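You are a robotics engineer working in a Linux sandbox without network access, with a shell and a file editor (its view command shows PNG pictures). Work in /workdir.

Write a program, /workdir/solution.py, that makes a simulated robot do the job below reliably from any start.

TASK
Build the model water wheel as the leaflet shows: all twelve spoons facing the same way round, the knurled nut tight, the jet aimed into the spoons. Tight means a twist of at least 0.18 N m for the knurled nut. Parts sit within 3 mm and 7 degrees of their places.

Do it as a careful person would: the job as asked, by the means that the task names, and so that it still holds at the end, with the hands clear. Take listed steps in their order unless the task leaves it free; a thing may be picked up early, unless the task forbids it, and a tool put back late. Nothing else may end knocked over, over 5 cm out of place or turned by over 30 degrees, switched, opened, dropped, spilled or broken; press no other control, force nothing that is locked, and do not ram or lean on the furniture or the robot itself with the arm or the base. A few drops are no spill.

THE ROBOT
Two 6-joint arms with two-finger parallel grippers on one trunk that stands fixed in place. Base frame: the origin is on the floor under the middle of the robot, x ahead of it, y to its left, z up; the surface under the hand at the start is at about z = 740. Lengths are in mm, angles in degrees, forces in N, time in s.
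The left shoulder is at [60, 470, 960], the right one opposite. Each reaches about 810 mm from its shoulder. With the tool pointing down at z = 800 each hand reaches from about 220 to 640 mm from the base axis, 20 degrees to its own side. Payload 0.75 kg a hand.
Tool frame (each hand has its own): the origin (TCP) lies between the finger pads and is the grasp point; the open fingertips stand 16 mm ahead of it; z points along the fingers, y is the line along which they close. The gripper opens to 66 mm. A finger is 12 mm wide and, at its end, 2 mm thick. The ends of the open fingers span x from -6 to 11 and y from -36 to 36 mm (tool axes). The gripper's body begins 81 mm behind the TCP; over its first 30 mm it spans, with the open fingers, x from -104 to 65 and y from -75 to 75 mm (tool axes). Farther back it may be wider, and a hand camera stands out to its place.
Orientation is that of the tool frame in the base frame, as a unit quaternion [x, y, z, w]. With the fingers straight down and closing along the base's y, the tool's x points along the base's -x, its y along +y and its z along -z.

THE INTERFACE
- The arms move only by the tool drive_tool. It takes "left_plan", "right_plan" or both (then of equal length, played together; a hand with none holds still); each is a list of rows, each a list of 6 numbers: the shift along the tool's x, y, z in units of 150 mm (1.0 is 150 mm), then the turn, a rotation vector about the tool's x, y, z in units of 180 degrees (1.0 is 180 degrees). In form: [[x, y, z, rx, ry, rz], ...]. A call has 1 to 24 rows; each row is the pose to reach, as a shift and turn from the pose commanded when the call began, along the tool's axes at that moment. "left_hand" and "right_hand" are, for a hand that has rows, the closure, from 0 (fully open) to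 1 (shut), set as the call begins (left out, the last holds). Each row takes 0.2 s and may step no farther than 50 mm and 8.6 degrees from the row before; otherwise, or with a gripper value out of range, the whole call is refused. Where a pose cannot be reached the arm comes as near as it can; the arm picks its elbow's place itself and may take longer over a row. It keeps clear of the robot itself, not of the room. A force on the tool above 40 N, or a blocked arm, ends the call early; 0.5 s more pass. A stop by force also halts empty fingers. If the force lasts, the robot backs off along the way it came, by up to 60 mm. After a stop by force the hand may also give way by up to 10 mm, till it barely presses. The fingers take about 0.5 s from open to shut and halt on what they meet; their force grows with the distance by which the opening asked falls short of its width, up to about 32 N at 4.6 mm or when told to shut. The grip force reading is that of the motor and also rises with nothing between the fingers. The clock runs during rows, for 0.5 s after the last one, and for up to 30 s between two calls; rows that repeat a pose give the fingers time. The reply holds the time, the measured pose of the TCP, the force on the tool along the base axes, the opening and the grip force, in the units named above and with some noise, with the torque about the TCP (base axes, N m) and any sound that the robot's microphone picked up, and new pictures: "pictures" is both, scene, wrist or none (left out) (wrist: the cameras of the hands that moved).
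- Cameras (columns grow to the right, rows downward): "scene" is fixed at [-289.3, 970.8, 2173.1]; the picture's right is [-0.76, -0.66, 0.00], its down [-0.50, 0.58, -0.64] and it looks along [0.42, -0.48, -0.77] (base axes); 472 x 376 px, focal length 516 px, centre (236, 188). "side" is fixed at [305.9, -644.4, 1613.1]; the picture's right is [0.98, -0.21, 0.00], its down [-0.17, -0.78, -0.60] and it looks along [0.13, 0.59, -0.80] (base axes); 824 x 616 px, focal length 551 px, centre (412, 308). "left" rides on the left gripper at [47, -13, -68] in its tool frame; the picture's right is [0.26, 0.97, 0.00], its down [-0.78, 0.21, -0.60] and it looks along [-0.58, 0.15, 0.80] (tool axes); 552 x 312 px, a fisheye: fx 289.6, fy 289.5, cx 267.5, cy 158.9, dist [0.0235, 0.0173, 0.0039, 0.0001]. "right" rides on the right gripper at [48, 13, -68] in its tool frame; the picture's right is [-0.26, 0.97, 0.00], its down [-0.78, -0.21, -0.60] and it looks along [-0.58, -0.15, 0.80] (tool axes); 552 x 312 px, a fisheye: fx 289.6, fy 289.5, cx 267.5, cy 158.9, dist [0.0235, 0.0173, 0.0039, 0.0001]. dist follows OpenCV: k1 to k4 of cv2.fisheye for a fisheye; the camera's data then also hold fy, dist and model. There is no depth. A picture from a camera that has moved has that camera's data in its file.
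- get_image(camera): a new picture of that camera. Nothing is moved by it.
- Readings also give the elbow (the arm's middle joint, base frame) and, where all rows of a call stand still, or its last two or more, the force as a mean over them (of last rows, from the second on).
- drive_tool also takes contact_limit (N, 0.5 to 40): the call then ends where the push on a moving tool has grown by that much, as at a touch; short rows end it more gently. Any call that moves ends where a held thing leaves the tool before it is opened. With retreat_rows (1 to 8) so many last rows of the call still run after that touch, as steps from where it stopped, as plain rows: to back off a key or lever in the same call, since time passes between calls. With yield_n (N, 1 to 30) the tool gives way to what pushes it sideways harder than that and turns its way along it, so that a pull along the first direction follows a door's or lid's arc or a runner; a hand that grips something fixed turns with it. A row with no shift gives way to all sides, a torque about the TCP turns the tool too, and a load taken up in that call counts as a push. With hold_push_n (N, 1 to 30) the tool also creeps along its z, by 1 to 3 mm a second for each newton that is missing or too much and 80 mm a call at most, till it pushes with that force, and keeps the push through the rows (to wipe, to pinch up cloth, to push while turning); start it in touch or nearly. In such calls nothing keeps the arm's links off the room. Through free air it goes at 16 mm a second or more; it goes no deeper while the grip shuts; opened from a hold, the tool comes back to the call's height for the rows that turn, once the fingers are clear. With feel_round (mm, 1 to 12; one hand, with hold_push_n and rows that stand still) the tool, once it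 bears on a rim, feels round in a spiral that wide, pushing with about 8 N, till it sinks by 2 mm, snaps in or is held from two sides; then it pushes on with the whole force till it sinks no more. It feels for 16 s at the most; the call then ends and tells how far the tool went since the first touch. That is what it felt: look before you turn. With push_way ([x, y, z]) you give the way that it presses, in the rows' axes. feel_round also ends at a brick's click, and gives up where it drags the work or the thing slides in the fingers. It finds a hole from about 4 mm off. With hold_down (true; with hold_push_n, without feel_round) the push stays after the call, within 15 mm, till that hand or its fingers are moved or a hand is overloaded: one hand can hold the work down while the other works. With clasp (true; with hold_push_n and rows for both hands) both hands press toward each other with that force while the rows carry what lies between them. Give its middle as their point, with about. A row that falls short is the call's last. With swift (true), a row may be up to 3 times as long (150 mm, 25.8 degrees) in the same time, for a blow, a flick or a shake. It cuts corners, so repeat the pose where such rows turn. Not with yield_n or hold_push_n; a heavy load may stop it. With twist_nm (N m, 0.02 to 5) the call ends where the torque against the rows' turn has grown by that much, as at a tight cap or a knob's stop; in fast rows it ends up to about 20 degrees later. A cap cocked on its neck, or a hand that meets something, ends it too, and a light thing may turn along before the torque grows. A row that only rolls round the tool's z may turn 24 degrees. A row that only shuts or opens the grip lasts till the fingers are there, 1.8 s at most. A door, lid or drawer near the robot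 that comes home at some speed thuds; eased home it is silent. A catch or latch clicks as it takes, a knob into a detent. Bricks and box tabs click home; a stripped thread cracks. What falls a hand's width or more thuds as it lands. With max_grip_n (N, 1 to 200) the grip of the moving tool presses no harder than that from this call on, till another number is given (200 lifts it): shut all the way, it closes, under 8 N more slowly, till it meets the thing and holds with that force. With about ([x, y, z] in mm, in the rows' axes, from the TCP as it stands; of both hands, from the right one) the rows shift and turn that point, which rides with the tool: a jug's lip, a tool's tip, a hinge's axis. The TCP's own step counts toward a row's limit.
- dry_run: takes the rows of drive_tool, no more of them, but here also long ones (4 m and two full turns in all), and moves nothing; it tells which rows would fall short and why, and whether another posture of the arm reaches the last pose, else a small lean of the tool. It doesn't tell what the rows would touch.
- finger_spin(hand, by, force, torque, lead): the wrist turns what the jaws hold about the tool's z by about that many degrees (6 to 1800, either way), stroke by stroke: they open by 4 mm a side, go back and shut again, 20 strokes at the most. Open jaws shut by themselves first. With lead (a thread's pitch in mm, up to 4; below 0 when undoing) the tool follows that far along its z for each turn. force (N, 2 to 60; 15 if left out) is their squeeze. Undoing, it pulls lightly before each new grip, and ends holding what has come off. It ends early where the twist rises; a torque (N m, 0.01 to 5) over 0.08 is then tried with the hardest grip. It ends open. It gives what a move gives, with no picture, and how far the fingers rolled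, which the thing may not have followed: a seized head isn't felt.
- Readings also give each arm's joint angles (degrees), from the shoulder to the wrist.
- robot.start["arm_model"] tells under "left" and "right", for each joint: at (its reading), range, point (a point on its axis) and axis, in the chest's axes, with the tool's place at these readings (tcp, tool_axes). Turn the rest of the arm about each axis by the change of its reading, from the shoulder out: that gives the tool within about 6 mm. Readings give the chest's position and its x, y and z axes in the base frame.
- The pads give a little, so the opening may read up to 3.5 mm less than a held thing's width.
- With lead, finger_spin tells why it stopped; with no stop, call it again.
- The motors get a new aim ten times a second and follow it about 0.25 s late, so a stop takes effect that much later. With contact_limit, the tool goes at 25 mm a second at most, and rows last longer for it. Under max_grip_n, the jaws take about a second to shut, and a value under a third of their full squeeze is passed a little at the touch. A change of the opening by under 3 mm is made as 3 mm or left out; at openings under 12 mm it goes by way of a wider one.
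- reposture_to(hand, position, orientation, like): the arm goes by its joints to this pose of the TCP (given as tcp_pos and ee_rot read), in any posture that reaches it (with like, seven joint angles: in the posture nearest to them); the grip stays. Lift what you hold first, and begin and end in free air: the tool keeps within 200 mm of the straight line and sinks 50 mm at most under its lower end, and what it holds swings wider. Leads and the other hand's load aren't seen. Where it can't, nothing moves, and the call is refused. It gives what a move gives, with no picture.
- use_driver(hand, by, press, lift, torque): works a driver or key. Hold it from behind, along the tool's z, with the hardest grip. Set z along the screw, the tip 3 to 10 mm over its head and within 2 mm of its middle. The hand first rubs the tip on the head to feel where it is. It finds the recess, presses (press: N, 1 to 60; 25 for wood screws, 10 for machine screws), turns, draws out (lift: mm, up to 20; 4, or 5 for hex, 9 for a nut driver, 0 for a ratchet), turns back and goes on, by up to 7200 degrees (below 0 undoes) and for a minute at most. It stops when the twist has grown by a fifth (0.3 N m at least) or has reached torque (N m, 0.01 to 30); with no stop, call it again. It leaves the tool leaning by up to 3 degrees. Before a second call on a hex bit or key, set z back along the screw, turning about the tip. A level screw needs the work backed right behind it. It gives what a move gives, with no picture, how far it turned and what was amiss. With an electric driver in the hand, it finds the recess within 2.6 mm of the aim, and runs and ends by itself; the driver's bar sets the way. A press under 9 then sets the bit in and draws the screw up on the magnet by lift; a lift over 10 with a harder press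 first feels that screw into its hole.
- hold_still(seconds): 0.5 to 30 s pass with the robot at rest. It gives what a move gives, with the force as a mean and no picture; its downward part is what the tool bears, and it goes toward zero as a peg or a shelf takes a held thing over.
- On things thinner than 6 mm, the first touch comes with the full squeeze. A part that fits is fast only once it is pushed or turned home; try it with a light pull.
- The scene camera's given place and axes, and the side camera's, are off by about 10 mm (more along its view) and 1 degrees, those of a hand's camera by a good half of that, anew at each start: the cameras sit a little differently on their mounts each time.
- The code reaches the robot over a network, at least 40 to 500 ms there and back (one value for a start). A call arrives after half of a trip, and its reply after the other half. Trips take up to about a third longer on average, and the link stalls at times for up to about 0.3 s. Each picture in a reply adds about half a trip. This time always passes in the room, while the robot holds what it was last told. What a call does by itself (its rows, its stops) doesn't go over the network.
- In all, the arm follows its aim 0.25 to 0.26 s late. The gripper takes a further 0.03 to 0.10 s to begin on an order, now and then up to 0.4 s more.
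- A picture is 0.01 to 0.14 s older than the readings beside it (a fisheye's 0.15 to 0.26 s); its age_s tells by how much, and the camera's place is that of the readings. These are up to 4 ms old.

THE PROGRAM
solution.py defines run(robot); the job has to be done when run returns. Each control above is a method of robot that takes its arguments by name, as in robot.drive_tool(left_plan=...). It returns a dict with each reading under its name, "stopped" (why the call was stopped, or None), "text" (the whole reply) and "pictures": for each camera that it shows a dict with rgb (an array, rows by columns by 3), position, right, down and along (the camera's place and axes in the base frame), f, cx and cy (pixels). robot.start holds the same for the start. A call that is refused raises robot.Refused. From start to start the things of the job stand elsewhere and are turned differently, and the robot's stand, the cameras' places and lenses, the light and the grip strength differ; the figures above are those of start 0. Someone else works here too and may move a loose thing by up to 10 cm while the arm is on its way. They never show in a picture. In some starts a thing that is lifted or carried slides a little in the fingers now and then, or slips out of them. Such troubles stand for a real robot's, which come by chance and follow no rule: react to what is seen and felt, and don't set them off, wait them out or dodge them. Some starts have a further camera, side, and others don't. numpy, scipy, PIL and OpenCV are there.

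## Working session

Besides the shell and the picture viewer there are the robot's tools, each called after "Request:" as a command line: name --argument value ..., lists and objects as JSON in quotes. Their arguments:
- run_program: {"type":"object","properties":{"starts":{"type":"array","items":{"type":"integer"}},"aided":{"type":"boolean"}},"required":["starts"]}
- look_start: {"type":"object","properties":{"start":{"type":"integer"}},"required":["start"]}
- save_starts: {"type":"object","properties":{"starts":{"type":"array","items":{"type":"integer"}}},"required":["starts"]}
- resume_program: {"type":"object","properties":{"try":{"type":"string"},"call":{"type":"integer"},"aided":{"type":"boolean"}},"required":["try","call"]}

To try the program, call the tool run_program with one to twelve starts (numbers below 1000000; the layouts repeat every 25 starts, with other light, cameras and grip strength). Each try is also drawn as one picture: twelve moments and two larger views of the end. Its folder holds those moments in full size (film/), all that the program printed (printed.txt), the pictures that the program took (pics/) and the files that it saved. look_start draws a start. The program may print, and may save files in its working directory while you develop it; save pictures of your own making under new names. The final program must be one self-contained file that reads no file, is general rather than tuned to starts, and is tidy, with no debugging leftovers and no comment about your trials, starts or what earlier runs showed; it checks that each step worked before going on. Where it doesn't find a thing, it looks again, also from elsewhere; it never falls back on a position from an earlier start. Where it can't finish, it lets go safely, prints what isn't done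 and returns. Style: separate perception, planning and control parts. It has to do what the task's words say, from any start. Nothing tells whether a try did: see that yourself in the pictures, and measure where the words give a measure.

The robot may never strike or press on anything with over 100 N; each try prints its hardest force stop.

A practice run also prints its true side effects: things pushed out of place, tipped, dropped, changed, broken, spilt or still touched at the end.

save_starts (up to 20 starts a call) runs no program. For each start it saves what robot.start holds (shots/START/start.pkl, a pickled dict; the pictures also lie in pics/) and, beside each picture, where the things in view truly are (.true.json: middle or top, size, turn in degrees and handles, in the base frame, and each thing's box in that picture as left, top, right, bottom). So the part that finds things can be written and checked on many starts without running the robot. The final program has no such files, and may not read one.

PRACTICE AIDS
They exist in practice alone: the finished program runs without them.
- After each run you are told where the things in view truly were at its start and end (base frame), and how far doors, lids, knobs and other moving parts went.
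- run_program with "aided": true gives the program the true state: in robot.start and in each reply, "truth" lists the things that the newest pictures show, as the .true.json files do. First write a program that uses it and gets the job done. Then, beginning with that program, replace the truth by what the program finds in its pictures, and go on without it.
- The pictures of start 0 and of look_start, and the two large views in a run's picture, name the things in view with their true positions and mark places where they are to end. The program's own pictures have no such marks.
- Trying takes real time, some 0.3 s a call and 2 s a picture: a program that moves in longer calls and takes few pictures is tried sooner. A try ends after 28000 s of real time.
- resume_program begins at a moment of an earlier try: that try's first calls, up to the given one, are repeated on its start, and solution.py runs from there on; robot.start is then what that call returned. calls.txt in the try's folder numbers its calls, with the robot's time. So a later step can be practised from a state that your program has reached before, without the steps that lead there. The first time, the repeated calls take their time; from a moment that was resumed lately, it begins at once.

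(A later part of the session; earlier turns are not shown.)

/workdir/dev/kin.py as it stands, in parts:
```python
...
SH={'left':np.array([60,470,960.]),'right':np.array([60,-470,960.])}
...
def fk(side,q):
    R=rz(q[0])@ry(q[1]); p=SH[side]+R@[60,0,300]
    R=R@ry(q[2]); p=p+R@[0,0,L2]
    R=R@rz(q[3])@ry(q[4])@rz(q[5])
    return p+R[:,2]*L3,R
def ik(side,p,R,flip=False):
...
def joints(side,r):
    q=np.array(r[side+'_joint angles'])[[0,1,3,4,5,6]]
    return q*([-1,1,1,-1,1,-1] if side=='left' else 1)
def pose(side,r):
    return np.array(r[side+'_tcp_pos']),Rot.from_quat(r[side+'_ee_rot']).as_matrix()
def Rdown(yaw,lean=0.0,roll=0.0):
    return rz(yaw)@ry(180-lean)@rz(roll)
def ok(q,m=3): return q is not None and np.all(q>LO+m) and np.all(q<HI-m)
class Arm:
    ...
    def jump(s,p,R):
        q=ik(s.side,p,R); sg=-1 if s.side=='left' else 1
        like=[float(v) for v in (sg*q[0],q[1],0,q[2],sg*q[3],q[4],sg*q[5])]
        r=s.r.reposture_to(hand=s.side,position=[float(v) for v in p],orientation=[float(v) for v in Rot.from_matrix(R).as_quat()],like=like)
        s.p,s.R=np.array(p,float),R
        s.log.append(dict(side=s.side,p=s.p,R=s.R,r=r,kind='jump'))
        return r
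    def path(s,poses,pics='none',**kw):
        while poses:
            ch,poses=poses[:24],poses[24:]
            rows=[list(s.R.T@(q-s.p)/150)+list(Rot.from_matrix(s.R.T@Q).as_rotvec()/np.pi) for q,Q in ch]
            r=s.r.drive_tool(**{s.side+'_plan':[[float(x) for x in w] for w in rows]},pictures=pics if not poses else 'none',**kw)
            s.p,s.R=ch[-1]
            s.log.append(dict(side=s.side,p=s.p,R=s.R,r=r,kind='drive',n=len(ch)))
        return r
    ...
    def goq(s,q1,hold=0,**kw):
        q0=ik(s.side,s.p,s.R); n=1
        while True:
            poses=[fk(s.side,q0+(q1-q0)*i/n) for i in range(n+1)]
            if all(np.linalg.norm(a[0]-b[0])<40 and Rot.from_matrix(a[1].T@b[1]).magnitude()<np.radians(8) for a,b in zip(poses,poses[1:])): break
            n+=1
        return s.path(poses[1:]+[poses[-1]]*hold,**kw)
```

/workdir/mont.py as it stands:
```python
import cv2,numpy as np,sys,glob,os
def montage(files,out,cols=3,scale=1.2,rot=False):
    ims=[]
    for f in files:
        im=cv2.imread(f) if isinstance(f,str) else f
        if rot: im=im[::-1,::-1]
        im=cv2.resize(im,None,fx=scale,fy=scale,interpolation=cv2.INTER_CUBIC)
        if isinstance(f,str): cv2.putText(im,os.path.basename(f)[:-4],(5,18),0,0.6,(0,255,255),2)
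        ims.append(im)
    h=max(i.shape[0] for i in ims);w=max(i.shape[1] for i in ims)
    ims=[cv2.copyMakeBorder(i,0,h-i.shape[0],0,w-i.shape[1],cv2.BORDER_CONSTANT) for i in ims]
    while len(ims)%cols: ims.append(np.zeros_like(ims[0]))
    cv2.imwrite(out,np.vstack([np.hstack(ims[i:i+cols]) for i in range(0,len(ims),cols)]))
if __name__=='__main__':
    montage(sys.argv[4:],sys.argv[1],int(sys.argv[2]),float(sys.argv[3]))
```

```bash
cd /workdir
cat > dev/collect.py <<'E'
import sys,pickle,time; sys.path.insert(0,'/workdir/dev')
from kin import *
HP=np.array([[x,y,16] for x in(-6,11) for y in(-36,36)]+[[x,y,z] for x in(-104,0,65) for y in(-75,75) for z in(-81,-130)]+[[0,y,-30] for y in(-60,60)],float)
def clear(p,R,T,m=15):
    P=p+HP@R.T
    st=T['wheel stand']; hub=T['wooden hub']
    lim=np.full(len(P),782.)
    lim[np.hypot(*(P[:,:2]-st[:2]).T)<90]=846
    lim[np.hypot(*(P[:,:2]-hub[:2]).T)<80]=np.maximum(820,lim[np.hypot(*(P[:,:2]-hub[:2]).T)<80])
    lim[P[:,0]<200]=900
    lim[(P[:,0]>st[0]+110+0.3*(P[:,2]-740))&(np.abs(P[:,1]-st[1]+30)<330)]=1100
    return np.all(P[:,2]>lim+m)
def safe_go(A,p,R,T,**kw):
    q0=ik(A.side,A.p,A.R); q1=ik(A.side,p,R)
    def free(a,b): return all(clear(*fk(A.side,a+(b-a)*t),T,8) for t in np.linspace(0,1,30)[1:])
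    if free(q0,q1): return A.goq(q1,**kw)
    def up(p,R):
        for h in(100,70,40):
            for back in (0,40,80):
                q=ik(A.side,p+[-back,0,h],R)
                if ok(q): return q
    a,b=up(A.p,A.R),up(p,R)
    if a is None or b is None or not(free(q0,a) and free(a,b) and free(b,q1)): return None
    A.goq(a);A.goq(b);return A.goq(q1,**kw)
def views(A,T,target,dist,n,rng,roll=None):
    sg=1 if A.side=='right' else -1
    c=np.array([47.5,13*sg,-68]); a=np.array([-0.45,-0.11*sg,0.886])
    out=[]
    for _ in range(6000):
        d=np.array(target)-SH[A.side]; head=np.degrees(np.arctan2(d[1],d[0]))
        R=Rdown(head+rng.uniform(-70,70),rng.uniform(-20,50),rng.uniform(-180,180) if roll is None else roll(rng))
        p=np.array(target)-R@(c+a*rng.uniform(*dist))
        q=ik(A.side,p,R)
        if ok(q,6) and q[2]>35 and abs(q[4])>20 and abs(q[3])<100 and (R@a)[2]<-0.45 and clear(p,R,T,22): out.append((q[5],p,R))
        if len(out)==n: break
    out.sort(key=lambda v:v[0],reverse=bool(ik(A.side,A.p,A.R)[5]>0))
    for _,p,R in out:
        if safe_go(A,p,R,T,hold=2,pics='wrist') is None: print('skip')
def run(robot):
    log=[]; rng=np.random.default_rng(1); t0=time.time()
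    T={t['name']:np.array(t['centre']) for t in robot.start['truth']}
    sp=[np.array(t['centre']) for t in robot.start['truth'] if 'spoon' in t['name']]
    L,Rr=Arm(robot,'left',log),Arm(robot,'right',log)
    L.jump([330,430,1000],Rdown(0)); Rr.jump([350,-300,1000],Rdown(20))
    hub=T['wooden hub'];st=T['wheel stand']
    views(Rr,T,hub,(120,170),12,rng)
    views(Rr,T,hub+[-70,-150,-20],(130,200),10,rng)
    views(Rr,T,hub+[-130,-170,-20],(130,200),6,rng)
    views(Rr,T,hub+[30,-160,-20],(120,170),8,rng)
    views(Rr,T,T['cover plate'],(120,200),6,rng)
    views(Rr,T,hub+[-60,-40,-20],(230,330),8,rng)
    views(Rr,T,st,(150,280),12,rng)
    safe_go(Rr,np.array([330,-430,1000.]),Rdown(0),T)
    views(L,T,st,(150,280),10,rng)
    views(L,T,st+[-95,105,-15],(120,170),6,rng)
    views(L,T,np.mean(sp,0),(200,330),12,rng)
    for s in sp[:12:2]: views(L,T,s,(115,170),5,rng)
    safe_go(L,np.array([330,430,1000.]),Rdown(0),T)
    print('time',time.time()-t0,len(log))
    pickle.dump(log,open('log.pkl','wb'))
E
cat > solution.py <<'E'
import sys; sys.path.insert(0,'/workdir/dev')
from collect import run
E
```

```text
(no output)
```

Request:
run_program --starts '[0,5,12]' --aided true

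```text
start 0: the program ran to its end; ended at 317 s after 132 calls; force stops 0; side effects: none; picture: runs/005_start0/film.png
truly, at the start (base frame, mm): wheel stand middle [515.0, 10.0, 793.0], turned -90.0 degrees; brass spoon middle [385.0, 480.0, 746.0], turned 57.0 degrees; brass spoon middle [360.0, 387.0, 753.0], turned -176.0 degrees; brass spoon middle [640.0, 447.0, 753.0], turned -52.0 degrees; brass spoon middle [473.0, 161.0, 745.0], turned -5.0 degrees; brass spoon middle [314.0, 449.0, 746.0], turned 99.0 degrees; brass spoon middle [471.0, 332.0, 756.0], turned -85.0 degrees; brass spoon middle [581.0, 443.0, 753.0], turned -76.0 degrees; brass spoon middle [552.0, 370.0, 764.0], turned 0.0 degrees; brass spoon middle [552.0, 330.0, 764.0], turned 0.0 degrees; brass spoon middle [499.0, 422.0, 755.0], turned -91.0 degrees; brass spoon middle [552.0, 250.0, 764.0], turned 0.0 degrees; brass spoon middle [324.0, 285.0, 746.0], turned 127.0 degrees; thrust washer middle [407.0, -337.0, 754.0], turned -170.0 degrees; wooden hub middle [565.0, -225.0, 784.0], turned -90.0 degrees; cover plate middle [412.0, -207.0, 758.0], turned -90.0 degrees
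truly, at the end (base frame, mm): wheel stand middle [515.0, 10.0, 793.0], turned -90.0 degrees; brass spoon middle [385.0, 480.0, 746.0], turned 57.0 degrees; brass spoon middle [360.0, 387.0, 753.0], turned -176.0 degrees; brass spoon middle [640.0, 447.0, 753.0], turned -52.0 degrees; brass spoon middle [473.0, 161.0, 745.0], turned -5.0 degrees; brass spoon middle [314.0, 449.0, 746.0], turned 99.0 degrees; brass spoon middle [471.0, 332.0, 756.0], turned -85.0 degrees; brass spoon middle [581.0, 443.0, 753.0], turned -76.0 degrees; brass spoon middle [552.0, 370.0, 764.0], turned 0.0 degrees; brass spoon middle [552.0, 330.0, 764.0], turned 0.0 degrees; brass spoon middle [499.0, 422.0, 755.0], turned -91.0 degrees; brass spoon middle [552.0, 250.0, 764.0], turned 0.0 degrees; brass spoon middle [324.0, 285.0, 746.0], turned 127.0 degrees; thrust washer middle [407.0, -337.0, 754.0], turned -170.0 degrees; wooden hub middle [565.0, -225.0, 784.0], turned -90.0 degrees; cover plate middle [412.0, -207.0, 758.0], turned -90.0 degrees
skip
skip
skip
skip
skip
skip
skip
time 300.954048871994 132

start 5: the program ran to its end; ended at 402 s after 148 calls; force stops 0; side effects: none; picture: runs/005_start5/film.png
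truly, at the start (base frame, mm): wheel stand middle [465.0, -40.0, 793.0], turned -90.0 degrees; brass spoon middle [292.0, 379.0, 753.0], turned -98.0 degrees; brass spoon middle [353.0, 305.0, 764.0], turned 9.0 degrees; brass spoon middle [359.0, 266.0, 764.0], turned 9.0 degrees; brass spoon middle [282.0, 261.0, 750.0], turned -73.0 degrees; brass spoon middle [371.0, 187.0, 764.0], turned 9.0 degrees; brass spoon middle [385.0, 115.0, 752.0], turned -150.0 degrees; brass spoon middle [363.0, 389.0, 753.0], turned -49.0 degrees; brass spoon middle [424.0, 175.0, 756.0], turned 91.0 degrees; brass spoon middle [518.0, 203.0, 756.0], turned -67.0 degrees; brass spoon middle [545.0, 405.0, 753.0], turned -59.0 degrees; brass spoon middle [431.0, 398.0, 751.0], turned 39.0 degrees; brass spoon middle [285.0, 111.0, 746.0], turned 112.0 degrees; thrust washer middle [402.0, -491.0, 744.0], turned -174.0 degrees; wooden hub middle [520.0, -295.0, 784.0], turned -90.0 degrees; cover plate middle [367.0, -278.0, 758.0], turned -90.0 degrees
truly, at the end (base frame, mm): wheel stand middle [465.0, -40.0, 793.0], turned -90.0 degrees; brass spoon middle [292.0, 379.0, 753.0], turned -98.0 degrees; brass spoon middle [353.0, 305.0, 764.0], turned 9.0 degrees; brass spoon middle [359.0, 266.0, 764.0], turned 9.0 degrees; brass spoon middle [282.0, 261.0, 750.0], turned -73.0 degrees; brass spoon middle [371.0, 187.0, 764.0], turned 9.0 degrees; brass spoon middle [385.0, 115.0, 752.0], turned -150.0 degrees; brass spoon middle [363.0, 389.0, 753.0], turned -49.0 degrees; brass spoon middle [424.0, 175.0, 756.0], turned 91.0 degrees; brass spoon middle [518.0, 203.0, 756.0], turned -67.0 degrees; brass spoon middle [545.0, 405.0, 753.0], turned -59.0 degrees; brass spoon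 middle [431.0, 398.0, 751.0], turned 39.0 degrees; brass spoon middle [283.0, 34.0, 746.0], turned 114.0 degrees; thrust washer middle [402.0, -491.0, 744.0], turned -174.0 degrees; wooden hub middle [520.0, -295.0, 784.0], turned -90.0 degrees; cover plate middle [367.0, -278.0, 758.0], turned -90.0 degrees
time 351.5080347061157 148

start 12: the program ran to its end; ended at 321 s after 135 calls; force stops 0; side effects: none; picture: runs/005_start12/film.png
truly, at the start (base frame, mm): wheel stand middle [420.0, 5.0, 793.0], turned -82.0 degrees; brass spoon middle [322.0, 410.0, 764.0], turned 0.0 degrees; brass spoon middle [322.0, 370.0, 764.0], turned 0.0 degrees; brass spoon middle [322.0, 330.0, 764.0], turned 0.0 degrees; brass spoon middle [322.0, 290.0, 764.0], turned 0.0 degrees; brass spoon middle [305.0, 193.0, 757.0], turned -4.0 degrees; brass spoon middle [322.0, 210.0, 764.0], turned 0.0 degrees; brass spoon middle [329.0, 444.0, 751.0], turned 155.0 degrees; brass spoon middle [452.0, 370.0, 764.0], turned 0.0 degrees; brass spoon middle [413.0, 441.0, 753.0], turned -133.0 degrees; brass spoon middle [540.0, 475.0, 746.0], turned -122.0 degrees; brass spoon middle [452.0, 250.0, 764.0], turned 0.0 degrees; brass spoon middle [411.0, 302.0, 758.0], turned -163.0 degrees; thrust washer middle [290.0, -328.0, 754.0], turned -90.0 degrees; wooden hub middle [470.0, -245.0, 784.0], turned -90.0 degrees; cover plate middle [317.0, -228.0, 758.0], turned -90.0 degrees
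truly, at the end (base frame, mm): wheel stand middle [420.0, 5.0, 793.0], turned -82.0 degrees; brass spoon middle [322.0, 410.0, 764.0], turned 0.0 degrees; brass spoon middle [322.0, 370.0, 764.0], turned 0.0 degrees; brass spoon middle [322.0, 330.0, 764.0], turned 0.0 degrees; brass spoon middle [322.0, 290.0, 764.0], turned 0.0 degrees; brass spoon middle [305.0, 193.0, 757.0], turned -4.0 degrees; brass spoon middle [322.0, 210.0, 764.0], turned 0.0 degrees; brass spoon middle [329.0, 444.0, 751.0], turned 155.0 degrees; brass spoon middle [452.0, 370.0, 764.0], turned 0.0 degrees; brass spoon middle [413.0, 441.0, 753.0], turned -133.0 degrees; brass spoon middle [540.0, 475.0, 746.0], turned -122.0 degrees; brass spoon middle [452.0, 250.0, 764.0], turned 0.0 degrees; brass spoon middle [411.0, 302.0, 758.0], turned -163.0 degrees; thrust washer middle [290.0, -328.0, 754.0], turned -90.0 degrees; wooden hub middle [470.0, -245.0, 784.0], turned -90.0 degrees; cover plate middle [317.0, -228.0, 758.0], turned -90.0 degrees
skip
skip
skip
skip
skip
skip
skip
time 307.131737947464 135
```

```bash
cd /workdir; python3 mont.py v/a.png 3 1.2 $(ls runs/005_start0/pics/*_right.png | sed -n '2,16p')
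```

```text
(no output)
```

View /workdir/v/a.png

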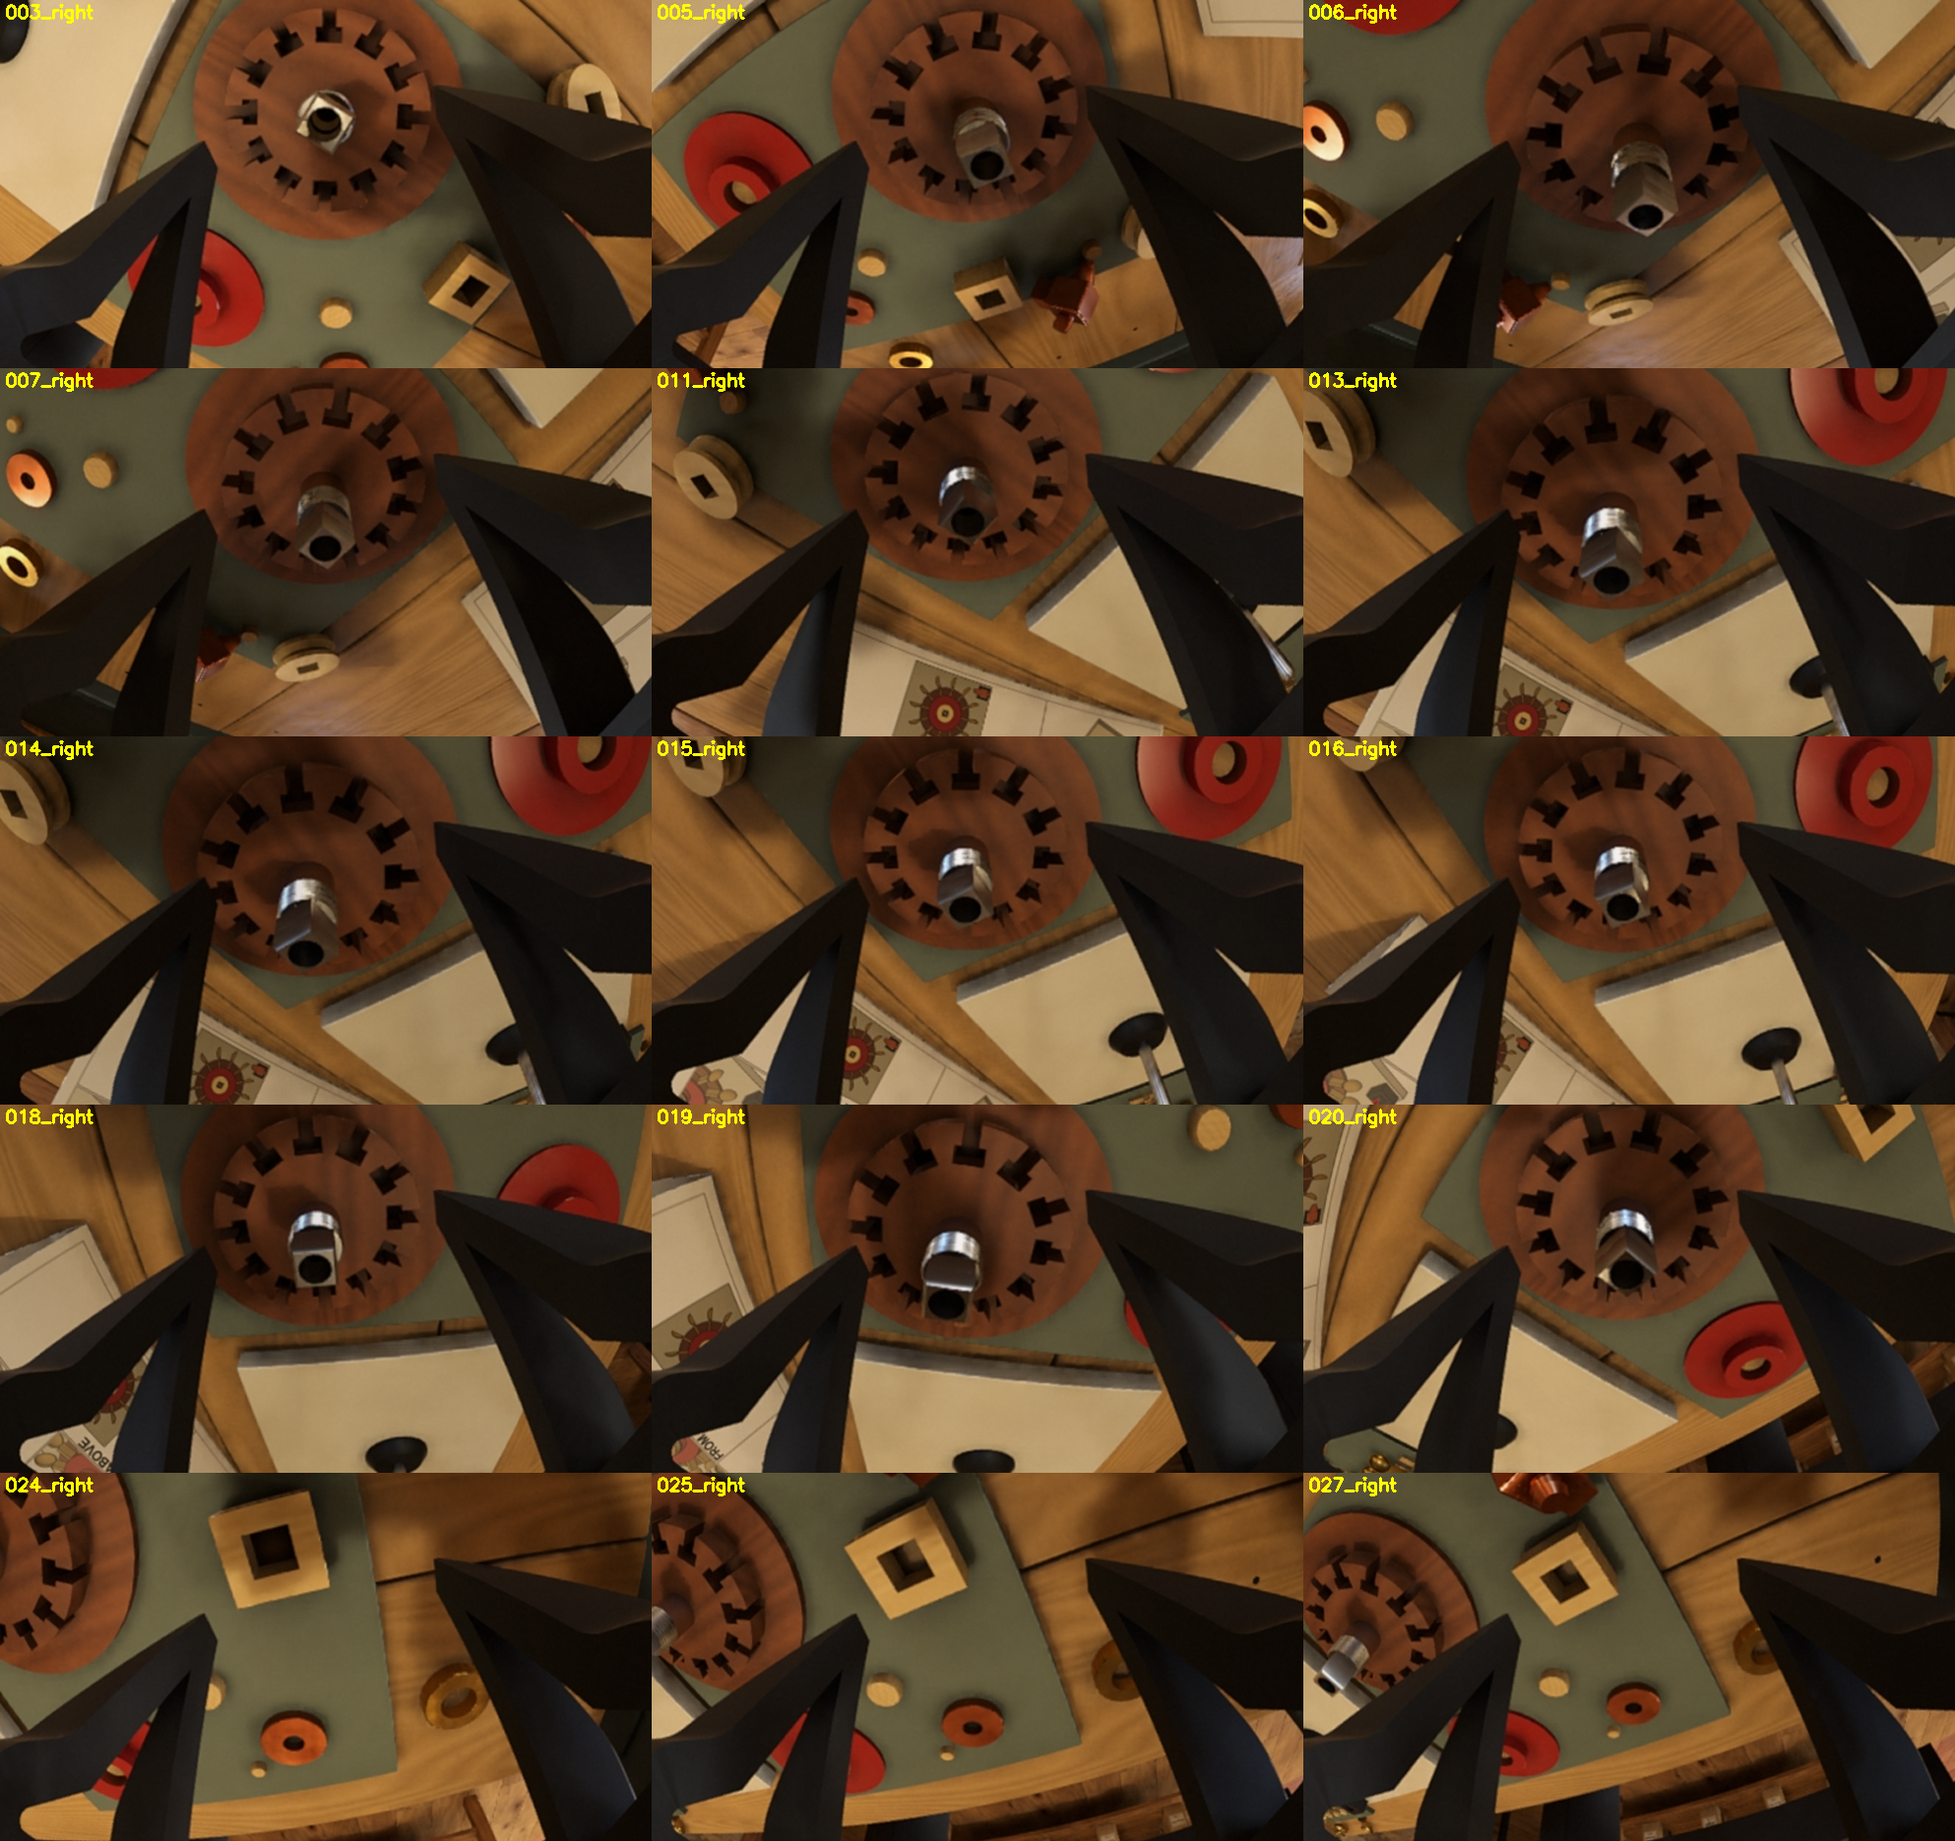

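```bash
cd /workdir; cat > dev/sfm.py <<'E'
import sys,pickle,time; sys.path.insert(0,'/workdir/dev')
from kin import *
import cv2, scipy.sparse as sp, scipy.sparse.linalg as spl
np.set_printoptions(suppress=True,linewidth=200,precision=2)
def camR(c):
    M=np.array([c['right'],c['down'],c['along']]).T; u,_,v=np.linalg.svd(M); return u@v
def proj(c,X):
    r=np.hypot(X[...,0],X[...,1]); th=np.arctan2(r,X[...,2]); k=c['dist']; t2=th*th
    s=th*(1+t2*(k[0]+t2*(k[1]+t2*(k[2]+t2*k[3]))))/np.maximum(r,1e-9)
    return np.stack([c['cx']+c['f']*X[...,0]*s,c['cy']+c['fy']*X[...,1]*s],-1)
def rays(c,uv):
    x=(uv[...,0]-c['cx'])/c['f'];y=(uv[...,1]-c['cy'])/c['fy'];td=np.hypot(x,y)+1e-12;th=td.copy();k=c['dist']
    for _ in range(8):
        t2=th*th; th=td/(1+t2*(k[0]+t2*(k[1]+t2*(k[2]+t2*k[3]))))
    return np.stack([x/td*np.sin(th),y/td*np.sin(th),np.cos(th)],-1)
def load(d):
    V=[]
    for e in pickle.load(open(d+'/log.pkl','rb')):
        s=e['side']
        if s in e['r']['pictures']:
            c=e['r']['pictures'][s]
            V.append(dict(side=s,c=c,im=c['rgb'],p0=np.array(c['position']),R0=camR(c),q=joints(s,e['r']),tool=pose(s,e['r']),cmd=(e['p'],e['R'])))
    for s in('left','right'):
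        m=np.percentile([v['im'].max(2) for v in V if v['side']==s],92,axis=0)<80
        m=cv2.dilate(cv2.morphologyEx(m.astype(np.uint8),cv2.MORPH_CLOSE,np.ones((15,15))),np.ones((13,13)))
        for v in V:
            if v['side']==s: v['mask']=1-m
    for v in V: v['p'],v['R']=v['p0'].copy(),v['R0'].copy()
    return V
def feats(v):
    h=v['p'][2]-748; res=max(h/290*0.8,0.3)
    yy,xx=np.mgrid[0:312:8,0:552:8]; d=rays(v['c'],np.stack([xx,yy],-1).astype(float))@v['R'].T
    d=d[d[...,2]<-0.45]; P=v['p']+d*(h/-d[:,2:]); lo=np.maximum(P.min(0)[:2],[200,-620]);hi=np.minimum(P.max(0)[:2],[900,620])
    X,Y=np.meshgrid(np.arange(lo[0],hi[0],res),np.arange(lo[1],hi[1],res),indexing='xy')
    W=np.stack([X,Y,np.full_like(X,748)],-1); uv=proj(v['c'],(W-v['p'])@v['R']).astype(np.float32)
    g=np.log(v['im'].astype(np.float32)@[0.35,0.45,0.2]+12).astype(np.float32)
    g=cv2.remap(g,uv[...,0],uv[...,1],cv2.INTER_CUBIC,borderMode=cv2.BORDER_REPLICATE)
    g=np.clip(128+130*(g-cv2.GaussianBlur(g,(0,0),20)),0,255).astype(np.uint8)
    m=cv2.erode(cv2.remap(v['mask'],uv[...,0],uv[...,1],cv2.INTER_NEAREST),np.ones((9,9)))
    m[h/np.linalg.norm(W-v['p'],axis=-1)<0.45]=0
    S=cv2.SIFT_create(700,contrastThreshold=0.015,edgeThreshold=12,enable_precise_upscale=True)
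    K=S.detect(g,m); seen=set(); K2=[]
    for k in K:
        if k.pt not in seen and k.size<14: seen.add(k.pt); k.angle=0; K2.append(k)
    K,D=S.compute(g,K2)
    W=np.array([[lo[0]+k.pt[0]*res,lo[1]+k.pt[1]*res,748] for k in K])
    v['W']=W; v['D']=D/np.linalg.norm(D,axis=1,keepdims=True); v['uv']=proj(v['c'],(W-v['p'])@v['R']); v['ray']=rays(v['c'],v['uv'])
def match(V,gate,epi):
    M=[]
    for i,a in enumerate(V):
        for j in range(i):
            b=V[j]
            near=np.linalg.norm(a['W'][:,None,:2]-b['W'][None,:,:2],axis=-1)<gate
            if near.sum()<50: continue
            d=np.sqrt(np.maximum(2-2*a['D']@b['D'].T,0)); d[~near]=2
            k=d.argmin(1); s=np.partition(d,1,axis=1); ii=np.arange(len(k))
            good=(s[:,0]<0.8*s[:,1])&(s[:,0]<0.5)&(d.argmin(0)[k]==ii); ii=ii[good];k=k[good]
            if len(ii)<6: continue
            if epi is None:
                _,inl=cv2.estimateAffine2D(a['W'][ii,:2].copy(),b['W'][k,:2].copy(),ransacReprojThreshold=4)
                if inl is None or inl.sum()<9: continue
                g=inl[:,0]>0
            else:
                n=np.cross(a['ray'][ii]@a['R'].T,b['p']-a['p']); n/=np.linalg.norm(n,axis=1,keepdims=True)
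                g=np.abs((n*(b['ray'][k]@b['R'].T)).sum(1))*290<epi
                if g.sum()<5: continue
            M+=[(i,x,j,y) for x,y in zip(ii[g],k[g])]
    return np.array(M)
def adjust(V,M,its,scales):
    RA=np.array([V[i]['ray'][x] for i,x,_,_ in M]);RB=np.array([V[j]['ray'][y] for _,_,j,y in M]);I,J=M[:,0],M[:,2]
    def res(p,R,da=np.zeros(6),db=np.zeros(6)):
        a=np.einsum('nij,nj->ni',R[I],RA);b=np.einsum('nij,nj->ni',R[J],RB)
        a=a+np.cross(da[3:],a);b=b+np.cross(db[3:],b);pa=p[I]+da[:3];pb=p[J]+db[:3];t=pb-pa
        n=np.cross(a,t);e=(n*b).sum(1)/np.sqrt((n*n).sum(1)+(np.cross(b,t)**2).sum(1))*290
        ab=(a*b).sum(1);s=((a*t).sum(1)-ab*(b*t).sum(1))/np.maximum(1-ab*ab,1e-6);X=pa+a*s[:,None]
        f=lambda p,d:(p+d*((740-p[:,2])/d[:,2])[:,None])
        A,Bp=f(pa,a),f(pb,b); dd=(A-Bp)[:,:2]*(290/(np.linalg.norm(A-pa,axis=1)+np.linalg.norm(Bp-pb,axis=1)))[:,None]*1.2
        return np.concatenate([e[:,None],dd],1),X
    p=np.array([v['p'] for v in V]);R=np.array([v['R'] for v in V]);n=len(V)
    for sc in np.repeat(scales,its):
        r,X=res(p,R);eps=[.01]*3+[1e-5]*3
        Ja=np.stack([(res(p,R,da=np.eye(6)[k]*eps[k])[0]-r)/eps[k] for k in range(6)],-1)
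        Jb=np.stack([(res(p,R,db=np.eye(6)[k]*eps[k])[0]-r)/eps[k] for k in range(6)],-1)
        w=np.stack([1/(1+(r[:,0]/sc)**2)]+[0.3/(1+(r[:,1:]**2).sum(1)/sc**2)**2]*2,1)
        H=np.zeros((n,n,6,6));g=np.zeros((n,6))
        for (ia,A) in((I,Ja),(J,Jb)):
            np.add.at(g,ia,np.einsum('nk,nki->ni',w*r,A))
            for (ib,Bm) in((I,Ja),(J,Jb)): np.add.at(H,(ia,ib),np.einsum('nk,nki,nkj->nij',w,A,Bm))
        W=np.array([1/10**2]*3+[1/0.07**2]*3)*0.25*sc
        for i,v in enumerate(V):
            H[i,i]+=np.diag(W); g[i]+=W*np.r_[p[i]-v['p0'],Rot.from_matrix(R[i]@v['R0'].T).as_rotvec()]
        d=-np.linalg.solve(H.transpose(0,2,1,3).reshape(6*n,6*n),g.ravel()).reshape(n,6)
        p+=d[:,:3];R=Rot.from_rotvec(d[:,3:]).as_matrix()@R
    for i,v in enumerate(V): v['p'],v['R']=p[i],R[i]; v['n']=int((((I==i)|(J==i))&(np.abs(r[:,0])<1)).sum())
    good=np.abs(r[:,0])<1
    print(len(M),'median',np.median(np.abs(r[:,0])),'z hist',np.histogram(X[good,2],np.arange(730,790,2))[0])
if __name__=='__main__':
    V=load(sys.argv[1])
    for gate,epi,sc in((60,None,[20,8,3,1.5]),(25,4,[3,1.5,1]),(25,2,[1,.6])):
        for v in V: feats(v)
        adjust(V,match(V,gate,epi),3,sc)
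    for v in V:
        for k in('W','D','uv','ray'): del v[k]
    pickle.dump(V,open(sys.argv[1]+'/sfm.pkl','wb'))
E
export OMP_NUM_THREADS=1 OPENBLAS_NUM_THREADS=1; (time python3 dev/sfm.py runs/005_start0) 2>&1 | grep -v '^$' & (python3 dev/sfm.py runs/005_start12; ) & wait; python3 dev/sfm.py runs/005_start5
```

```text
6595 median 0.33060803002304506 z hist [ 133  152  251  409 1189 1464  375  215  144   75   66   41   37   34   22   16   15   11    7    5    6    3    2    3    0    5    5    4    5]
11080 median 0.3189869534321231 z hist [ 190  258  389  555 2068 2355  405  258  155  131  109  100  114   68   57   54   48   30   24   27   10    9    6    3    9    9    4   10    5]
9774 median 0.2679599497527656 z hist [ 219  312  394  543 2008 2164  391  252  167  131  104   81   92   85   68   42   32   32   19   20   11    8   12   10    7    6    4    4    7]
8773 median 0.2634818703387116 z hist [ 181  248  358  566 1860 2123  518  262  172   95   61   58   36   34   25   18   13   15   15    6   12    8    3    3    4    3    3    0    5]
14289 median 0.28803630140032793 z hist [ 314  387  426  721 2652 2865  841  377  223  148  111   99   69   81   74   50   47   47   38   22   24   12   25   10    2    4    8    6   13]
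12656 median 0.2432764489673393 z hist [ 274  343  424  761 2623 2645  619  386  225  111  100   82   75   85   47   66   74   50   36   34   25   28   11   17   11   10    3    6   10]
real	3m46.748s
user	3m15.824s
sys	0m28.663s
12576 median 0.2691813899509179 z hist [ 192  267  441  843 2895 3294  573  359  210  173   87  101   57   51   32   50   28   24   25   28   11    5    6    8    4    3    5    2    2]
18757 median 0.2968753013919405 z hist [ 313  365  533 1130 4033 4173  750  440  322  230  122  108  108   90   74   49   32   28   42   31   21   23   25   16    7   10    8    5    7]
17297 median 0.2502286650307504 z hist [ 345  392  571 1117 4155 4004  705  451  346  202  167  129   90   89   58   61   44   42   34   36   17   12   14   12   12    4    4    9    7]
```

```bash
cd /workdir; cat > dev/an2.py <<'E'
import sys; sys.path.insert(0,'/workdir/dev')
from sfm import *
from scipy.optimize import least_squares
def chain(side,q):
    R1=rz(q[0]);R2=R1@ry(q[1]);e=SH[side]+R2@[60,0,300];R3=R2@ry(q[2]);w=e+R3@[0,0,300];R4=R3@rz(q[3]);R5=R4@ry(q[4]);R6=R5@rz(q[5])
    return np.array([SH[side],SH[side],e,w,w,w]),np.array([R1[:,2],R1[:,1],R2[:,1],R3[:,2],R4[:,1],R5[:,2]]),w+R6[:,2]*L3,R6,R5,R3
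def grav(side,q):
    O,A,p,R,R5,R3=chain(side,q)
    ms=[(1,0.8,(O[1]+O[2])/2),(2,0.7,(O[2]+O[3])/2+R3[:,2]*20),(4,0.15,O[3]+R[:,2]*45),(5,0.65,O[3]+R@[-12,0,100])]
    t=np.zeros(6)
    for last,m,c in ms:
        for j in range(last+1): t[j]+=A[j]@np.cross(c-O[j],[0,0,-9.81*m])/1000
    return t
if __name__=='__main__':
  for d in sys.argv[1:]:
    V=pickle.load(open(d+'/sfm.pkl','rb'))
    for side in('right','left'):
        U=[v for v in V if v['side']==side and v['n']>60]
        E=[]
        for v in U:
            p,R=v['tool']; dR=v['R']@v['R0'].T
            E.append(np.r_[v['p']+dR@(p-v['p0'])-p,np.degrees(Rot.from_matrix(dR).as_rotvec())])
        E=np.array(E); print(d,side,len(U),'mean',E.mean(0),'sd',E.std(0),'ang',np.percentile(np.linalg.norm(E[:,3:],axis=1),[10,50,90]))
        def design(v,kinds):
            O,A,p,R,_,_=chain(side,v['q']); J=np.r_[np.cross(A,p-O).T*np.pi/180,A.T]; t=grav(side,v['q']); qc=ik(side,*v['cmd'])
            cols={'off':J,'tool':np.block([[R,np.zeros((3,3))],[np.zeros((3,3)),R]]),'comp':(J*t)[:,1:5],'sgn':(J*np.tanh(t/0.03))[:,[3,5]],
                  'base':np.block([[np.eye(3),np.cross(np.eye(3)[:2],p-SH[side]).T*np.pi/180],[np.zeros((3,3)),np.eye(3)[:,:2]]]),
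                  'gain':J*(v['q']-[0,20,90,0,70,0])/100,'sin':np.c_[J*np.sin(np.radians(v['q'])),J*np.cos(np.radians(v['q']))],'fric':J*(qc-v['q'])}
            return np.hstack([cols[k] for k in kinds])
        w=np.array([1,1,1,4,4,4.])
        for kinds in(['tool','base'],['off','tool','base'],['off','tool','base','comp'],['off','tool','base','comp','sgn'],['off','tool','base','comp','gain'],['off','tool','base','comp','sin'],['off','tool','base','comp','fric']):
            D=np.array([design(v,kinds) for v in U]); A=(D*w[:,None]).reshape(-1,D.shape[2])
            x=np.linalg.solve(A.T@A+np.eye(A.shape[1])*0.05,A.T@(E*w).ravel()); r=E-D@x
            print('  ',kinds[3:],'rms',r.std(0)); 
            if len(kinds)>3: print('       ',x[:12],x[17:])
E
python3 dev/an2.py runs/005_start0 runs/005_start5 runs/005_start12
```

```text
runs/005_start0 right 51 mean [  0.05  -4.45 -14.77   0.25  -0.71   0.59] sd [5.53 9.05 6.97 0.97 1.05 0.5 ] ang [0.9  1.69 2.25]
   [] rms [5.43 9.21 6.24 0.83 0.93 0.44]
   [] rms [4.85 5.39 4.79 0.84 0.74 0.37]
   ['comp'] rms [4.4  3.82 3.87 0.75 0.87 0.32]
        [-0.99 -1.89  4.98 -0.5  -1.37 -0.71  1.23 -0.69 -3.66  0.16 -0.71 -0.71] [ 0.01 -2.4  -2.26  2.58]
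   ['comp', 'sgn'] rms [4.38 3.82 3.88 0.75 0.86 0.33]
        [-0.98 -1.95  5.03 -0.48 -1.31 -0.72  1.19 -0.7  -3.63  0.16 -0.72 -0.72] [ 0.02 -2.42 -2.49  2.58  0.06  0.21]
   ['comp', 'gain'] rms [2.61 2.34 3.82 0.57 0.79 0.56]
        [-2.18  0.9  -0.91 -0.65 -0.35 -0.8  -0.41 -0.89  3.68  0.23 -0.95 -0.8 ] [-0.72 -0.08  2.23  4.13  3.62 10.86  4.97  2.68  3.19  0.04]
   ['comp', 'sin'] rms [2.7  2.1  3.74 0.52 0.69 0.61]
        [-3.22  5.92 -0.93  2.9  -0.99 -0.87  0.06 -1.11  1.46  0.28 -0.88 -0.87] [-0.46 -0.98 -0.25  5.85  3.01  1.65  3.1   0.42  1.53  0.19  0.69 -7.53 -2.36 -3.73 -1.8   0.41]
   ['comp', 'fric'] rms [4.32 3.81 3.77 0.76 0.85 0.34]
        [-0.97 -1.8   5.44 -0.42 -1.48 -0.72  1.4  -0.53 -4.22  0.15 -0.69 -0.72] [ 0.   -2.53 -2.53  3.44 -0.07  0.02 -0.22 -0.29  0.17  0.21]
runs/005_start0 left 42 mean [-2.25  5.28 -8.51  0.12  2.86  1.64] sd [5.86 7.97 3.32 0.87 0.92 0.65] ang [2.71 3.32 4.63]
   [] rms [4.82 6.78 3.45 0.89 0.72 0.68]
   [] rms [3.2  5.36 3.27 0.67 0.68 0.35]
   ['comp'] rms [3.16 5.27 2.29 0.67 0.71 0.32]
        [ 0.54 -4.58  4.42 -1.56  2.37 -0.27  4.72  0.9  -5.13  0.35  0.26 -0.27] [ 0.26 -0.98  0.48  2.78]
   ['comp', 'sgn'] rms [3.12 5.18 2.35 0.66 0.7  0.36]
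        [ 0.55 -4.65  4.27 -1.52  2.37 -0.27  4.99  0.9  -5.29  0.35  0.33 -0.27] [ 0.26 -0.96  2.51  2.66 -0.38 -0.1 ]
   ['comp', 'gain'] rms [2.54 5.   1.35 0.67 0.63 0.33]
        [-0.23 -2.98  2.75 -1.64  2.77 -0.36  4.25  0.33 -5.94  0.42  0.05 -0.36] [ 0.34 -1.15 -0.5   6.4  -2.67  0.02  2.68 -0.4   6.05  0.12]
   ['comp', 'sin'] rms [2.49 4.03 1.35 0.67 0.62 0.36]
        [ 8.31 -0.6   0.49 -1.87  0.49 -0.43  4.38 -0.32 -7.31  0.46  0.06 -0.43] [-0.18 -0.57  1.04  6.2   2.19  2.89  1.14  0.43  2.77 -0.03 -8.23  0.17 -1.8   0.32 -2.71  0.16]
   ['comp', 'fric'] rms [3.13 5.25 2.19 0.64 0.72 0.33]
        [ 0.52 -4.74  4.63 -1.51  2.28 -0.29  4.71  0.72 -5.45  0.38  0.26 -0.29] [ 0.25 -1.02  1.33  2.73 -0.01 -0.1  -0.14  0.72  0.16 -0.06]
runs/005_start5 right 55 mean [  2.04  -6.87 -22.1   -2.38  -1.31   0.69] sd [ 5.84 12.37  4.83  1.26  1.05  0.62] ang [2.   3.18 3.98]
   [] rms [4.19 9.57 7.93 1.29 1.11 0.64]
   [] rms [3.87 5.58 3.1  0.6  0.76 0.26]
   ['comp'] rms [3.3  3.79 2.05 0.56 0.86 0.26]
        [ 0.1   1.6   1.84 -2.82 -0.9   0.39  5.84  4.93 -0.41  0.22  0.13  0.39] [-0.18 -1.7  -1.23  0.57]
   ['comp', 'sgn'] rms [3.3  3.79 2.04 0.56 0.85 0.28]
        [ 0.09  1.58  1.83 -2.82 -0.88  0.39  5.84  4.92 -0.42  0.22  0.13  0.39] [-0.18 -1.7  -1.21  0.58 -0.   -0.15]
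   ['comp', 'gain'] rms [1.84 1.71 1.56 0.41 0.82 0.4 ]
        [-0.18 -1.22 -5.37 -3.21  0.62  0.51  3.88  5.3   9.24  0.22  0.02  0.51] [ 0.27  0.45  0.58  2.47  1.88  2.53  7.6  -0.16  5.05  0.14]
   ['comp', 'sin'] rms [1.76 1.79 1.54 0.4  0.82 0.39]
        [ 0.34 -1.48 -6.4  -3.62  0.64  0.5   3.89  5.26  8.93  0.24  0.02  0.5 ] [-0.    0.77  0.77  2.25  0.98  3.56  0.16  0.03  0.82  0.11 -0.54  0.79 -4.79  0.44 -2.88  0.04]
   ['comp', 'fric'] rms [3.38 3.74 2.   0.57 0.84 0.25]
        [ 0.1   1.45  1.97 -2.8  -0.89  0.39  5.81  4.91 -0.38  0.23  0.12  0.39] [-0.16 -1.74 -1.03  0.16  0.11 -0.05  0.01  0.18 -0.25 -0.01]
runs/005_start5 left 41 mean [  0.89   4.72 -10.18   0.6   -1.11   0.68] sd [7.17 4.37 7.38 0.97 1.07 0.61] ang [0.99 1.63 3.77]
   [] rms [3.46 3.9  6.22 0.9  1.05 0.61]
   [] rms [2.68 4.18 5.1  0.55 0.72 0.6 ]
   ['comp'] rms [2.66 4.13 5.09 0.54 0.71 0.6 ]
        [-0.04 -5.22  2.7  -0.8  -2.   -0.18  6.11 -0.76 -1.02  0.07  0.12 -0.18] [ 0.09  0.02 -0.65  0.42]
   ['comp', 'sgn'] rms [2.58 4.07 5.1  0.56 0.7  0.62]
        [-0.02 -5.16  2.64 -0.8  -2.01 -0.17  6.21 -0.74 -1.08  0.07  0.15 -0.17] [ 0.09  0.03  1.38  0.4  -0.29 -0.11]
   ['comp', 'gain'] rms [2.5  3.95 5.01 0.53 0.7  0.51]
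        [-0.98 -6.56  2.2  -1.01 -1.62 -0.19  5.97 -0.78 -1.7   0.11  0.02 -0.19] [ 0.49 -0.33 -2.86  1.9  -2.29 -3.55  1.03 -1.36  2.24  0.11]
   ['comp', 'sin'] rms [2.29 3.35 4.92 0.56 0.62 0.4 ]
        [-9.38 -5.52  3.06 -1.4   2.36 -0.07  6.65 -1.22 -1.49  0.05  0.03 -0.07] [ 0.6  -0.65 -6.67  1.26 -6.52 -3.55 -0.29 -1.88 -3.07  0.24  7.25 -1.01 -0.19  0.13 -2.67 -0.04]
   ['comp', 'fric'] rms [2.54 3.99 4.58 0.64 0.63 0.56]
        [ 0.05 -4.9   2.85 -0.89 -1.77 -0.11  6.04 -0.71 -1.04  0.04  0.09 -0.11] [ 0.09 -0.08 -0.26  0.66 -0.18  0.29 -0.25  0.23 -0.63  0.54]
runs/005_start12 right 45 mean [  0.84   0.08 -22.89   0.78   0.81   0.28] sd [ 5.71 11.17  5.05  0.71  0.52  0.26] ang [0.63 1.36 2.05]
   [] rms [5.06 8.01 3.3  0.54 0.46 0.24]
   [] rms [4.24 6.91 3.05 0.52 0.43 0.32]
   ['comp'] rms [3.47 5.66 2.07 0.54 0.55 0.19]
        [-0.67  0.61  2.39  0.87  0.1  -0.73  7.13  1.01 -5.01 -0.17 -0.51 -0.73] [-0.22 -1.66 -2.91 -0.4 ]
   ['comp', 'sgn'] rms [3.47 5.65 2.05 0.55 0.55 0.17]
        [-0.66  0.49  2.42  0.85  0.12 -0.69  7.12  1.02 -4.94 -0.17 -0.53 -0.69] [-0.21 -1.66 -2.77 -0.35 -0.   -0.32]
   ['comp', 'gain'] rms [1.53 1.91 1.39 0.42 0.33 0.36]
        [-1.77 -0.27 -5.67  0.57  2.09 -0.67  3.5  -0.08 10.19 -0.16 -0.7  -0.67] [-0.15  0.56 -1.01  1.26  3.44  8.48  8.51  1.29  4.54  0.42]
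   ['comp', 'sin'] rms [1.47 1.65 1.57 0.43 0.31 0.39]
        [-1.34  1.62 -6.61  2.58  3.49 -0.67  3.41  0.03  8.81 -0.21 -0.72 -0.67] [-0.14  0.46 -0.14  2.06  2.23  4.25  1.43  1.14 -0.05  0.53 -0.51 -3.65 -5.66 -1.99 -3.73  0.26]
   ['comp', 'fric'] rms [3.59 5.49 2.07 0.54 0.53 0.19]
        [-0.68  0.77  2.59  0.93  0.09 -0.74  7.09  1.04 -4.64 -0.23 -0.51 -0.74] [-0.21 -1.7  -2.95  0.31  0.09  0.09  0.35 -0.23  0.85  0.06]
runs/005_start12 left 39 mean [ 0.89  6.62 -2.02  2.07  0.58  1.54] sd [4.34 8.81 3.03 1.31 1.1  0.95] ang [1.74 3.5  3.97]
   [] rms [2.92 7.66 4.04 0.52 0.39 0.99]
   [] rms [3.04 7.01 3.69 0.39 0.27 0.91]
   ['comp'] rms [3.23 6.91 3.43 0.42 0.28 0.91]
        [ -0.87  -4.     2.15   0.84   1.34  -1.54   6.81  -1.68 -15.7   -1.02  -0.63  -1.54] [ 0.14 -0.28  0.31  1.36]
   ['comp', 'sgn'] rms [3.18 6.9  3.39 0.41 0.31 0.91]
        [ -0.9   -4.15   2.24   0.88   1.4   -1.57   6.69  -1.69 -15.52  -1.01  -0.66  -1.57] [ 0.15 -0.31 -1.01  1.42  0.24 -0.45]
   ['comp', 'gain'] rms [3.05 4.99 2.33 0.41 0.34 0.54]
        [ -2.59   7.55  -0.3    0.05  -0.15  -1.54   8.14  -1.55 -18.61  -0.93  -0.63  -1.54] [-1.42  0.08  1.66 -0.06 -5.45  9.26 -2.26  1.82 -0.54 -0.33]
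   ['comp', 'sin'] rms [3.22 4.39 2.15 0.42 0.36 0.47]
        [  3.85   5.02  -1.31  -1.09   1.74  -1.71   7.75  -1.97 -18.54  -0.87  -0.69  -1.71] [-1.37  0.09  5.07  0.46 -0.02  6.11  1.35  2.33 -1.64 -0.3  -6.38  0.04  0.65  1.08 -0.78 -0.18]
   ['comp', 'fric'] rms [3.13 6.88 3.46 0.41 0.29 0.91]
        [ -0.88  -4.09   2.27   0.81   1.35  -1.56   6.83  -1.63 -15.67  -1.02  -0.62  -1.56] [ 0.13 -0.34  0.15  1.62  0.37 -0.08 -0.27 -0.1   0.05  0.35]
```

```bash
cd /workdir; cat > dev/an3.py <<'E'
import sys; sys.path.insert(0,'/workdir/dev')
from sfm import *
V=pickle.load(open('runs/005_start0/sfm.pkl','rb'))
def mosaic(V,x0,x1,y0,y1,z,res):
    X,Y=np.meshgrid(np.arange(x1,x0,-res),np.arange(y1,y0,-res),indexing='ij');W=np.stack([X,Y,np.full_like(X,z)],-1)
    acc=0;ws=1e-30
    for v in V:
        if v['n']<60: continue
        d=W-v['p'];uv=proj(v['c'],d@v['R']).astype(np.float32);r=np.linalg.norm(d,axis=-1)
        m=cv2.remap(cv2.blur(v['mask'].astype(np.float32),(15,15))**4,uv[...,0],uv[...,1],cv2.INTER_LINEAR)
        w=m*(-d[...,2]/r)**40*(150/r)**4
        acc=acc+w[...,None]*cv2.remap(v['im'],uv[...,0],uv[...,1],cv2.INTER_CUBIC,borderMode=cv2.BORDER_REPLICATE);ws=ws+w
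    im=np.clip(acc/ws[...,None]*1.2,0,255).astype(np.uint8)[...,::-1].copy()
    for x in range(int(x0//50+1)*50,int(x1),50): cv2.putText(im,str(x),(0,int((x1-x)/res)),0,0.4,(255,255,0)); cv2.line(im,(0,int((x1-x)/res)),(40,int((x1-x)/res)),(255,255,0))
    for y in range(int(y0//50+1)*50,int(y1),50): cv2.putText(im,str(y),(int((y1-y)/res),22),0,0.4,(255,255,0)); cv2.line(im,(int((y1-y)/res),0),(int((y1-y)/res),12),(255,255,0))
    return im
cv2.imwrite('v/a.png',mosaic(V,290,700,-500,510,751,0.52))
E
python3 dev/an3.py
```

```text
(no output)
```

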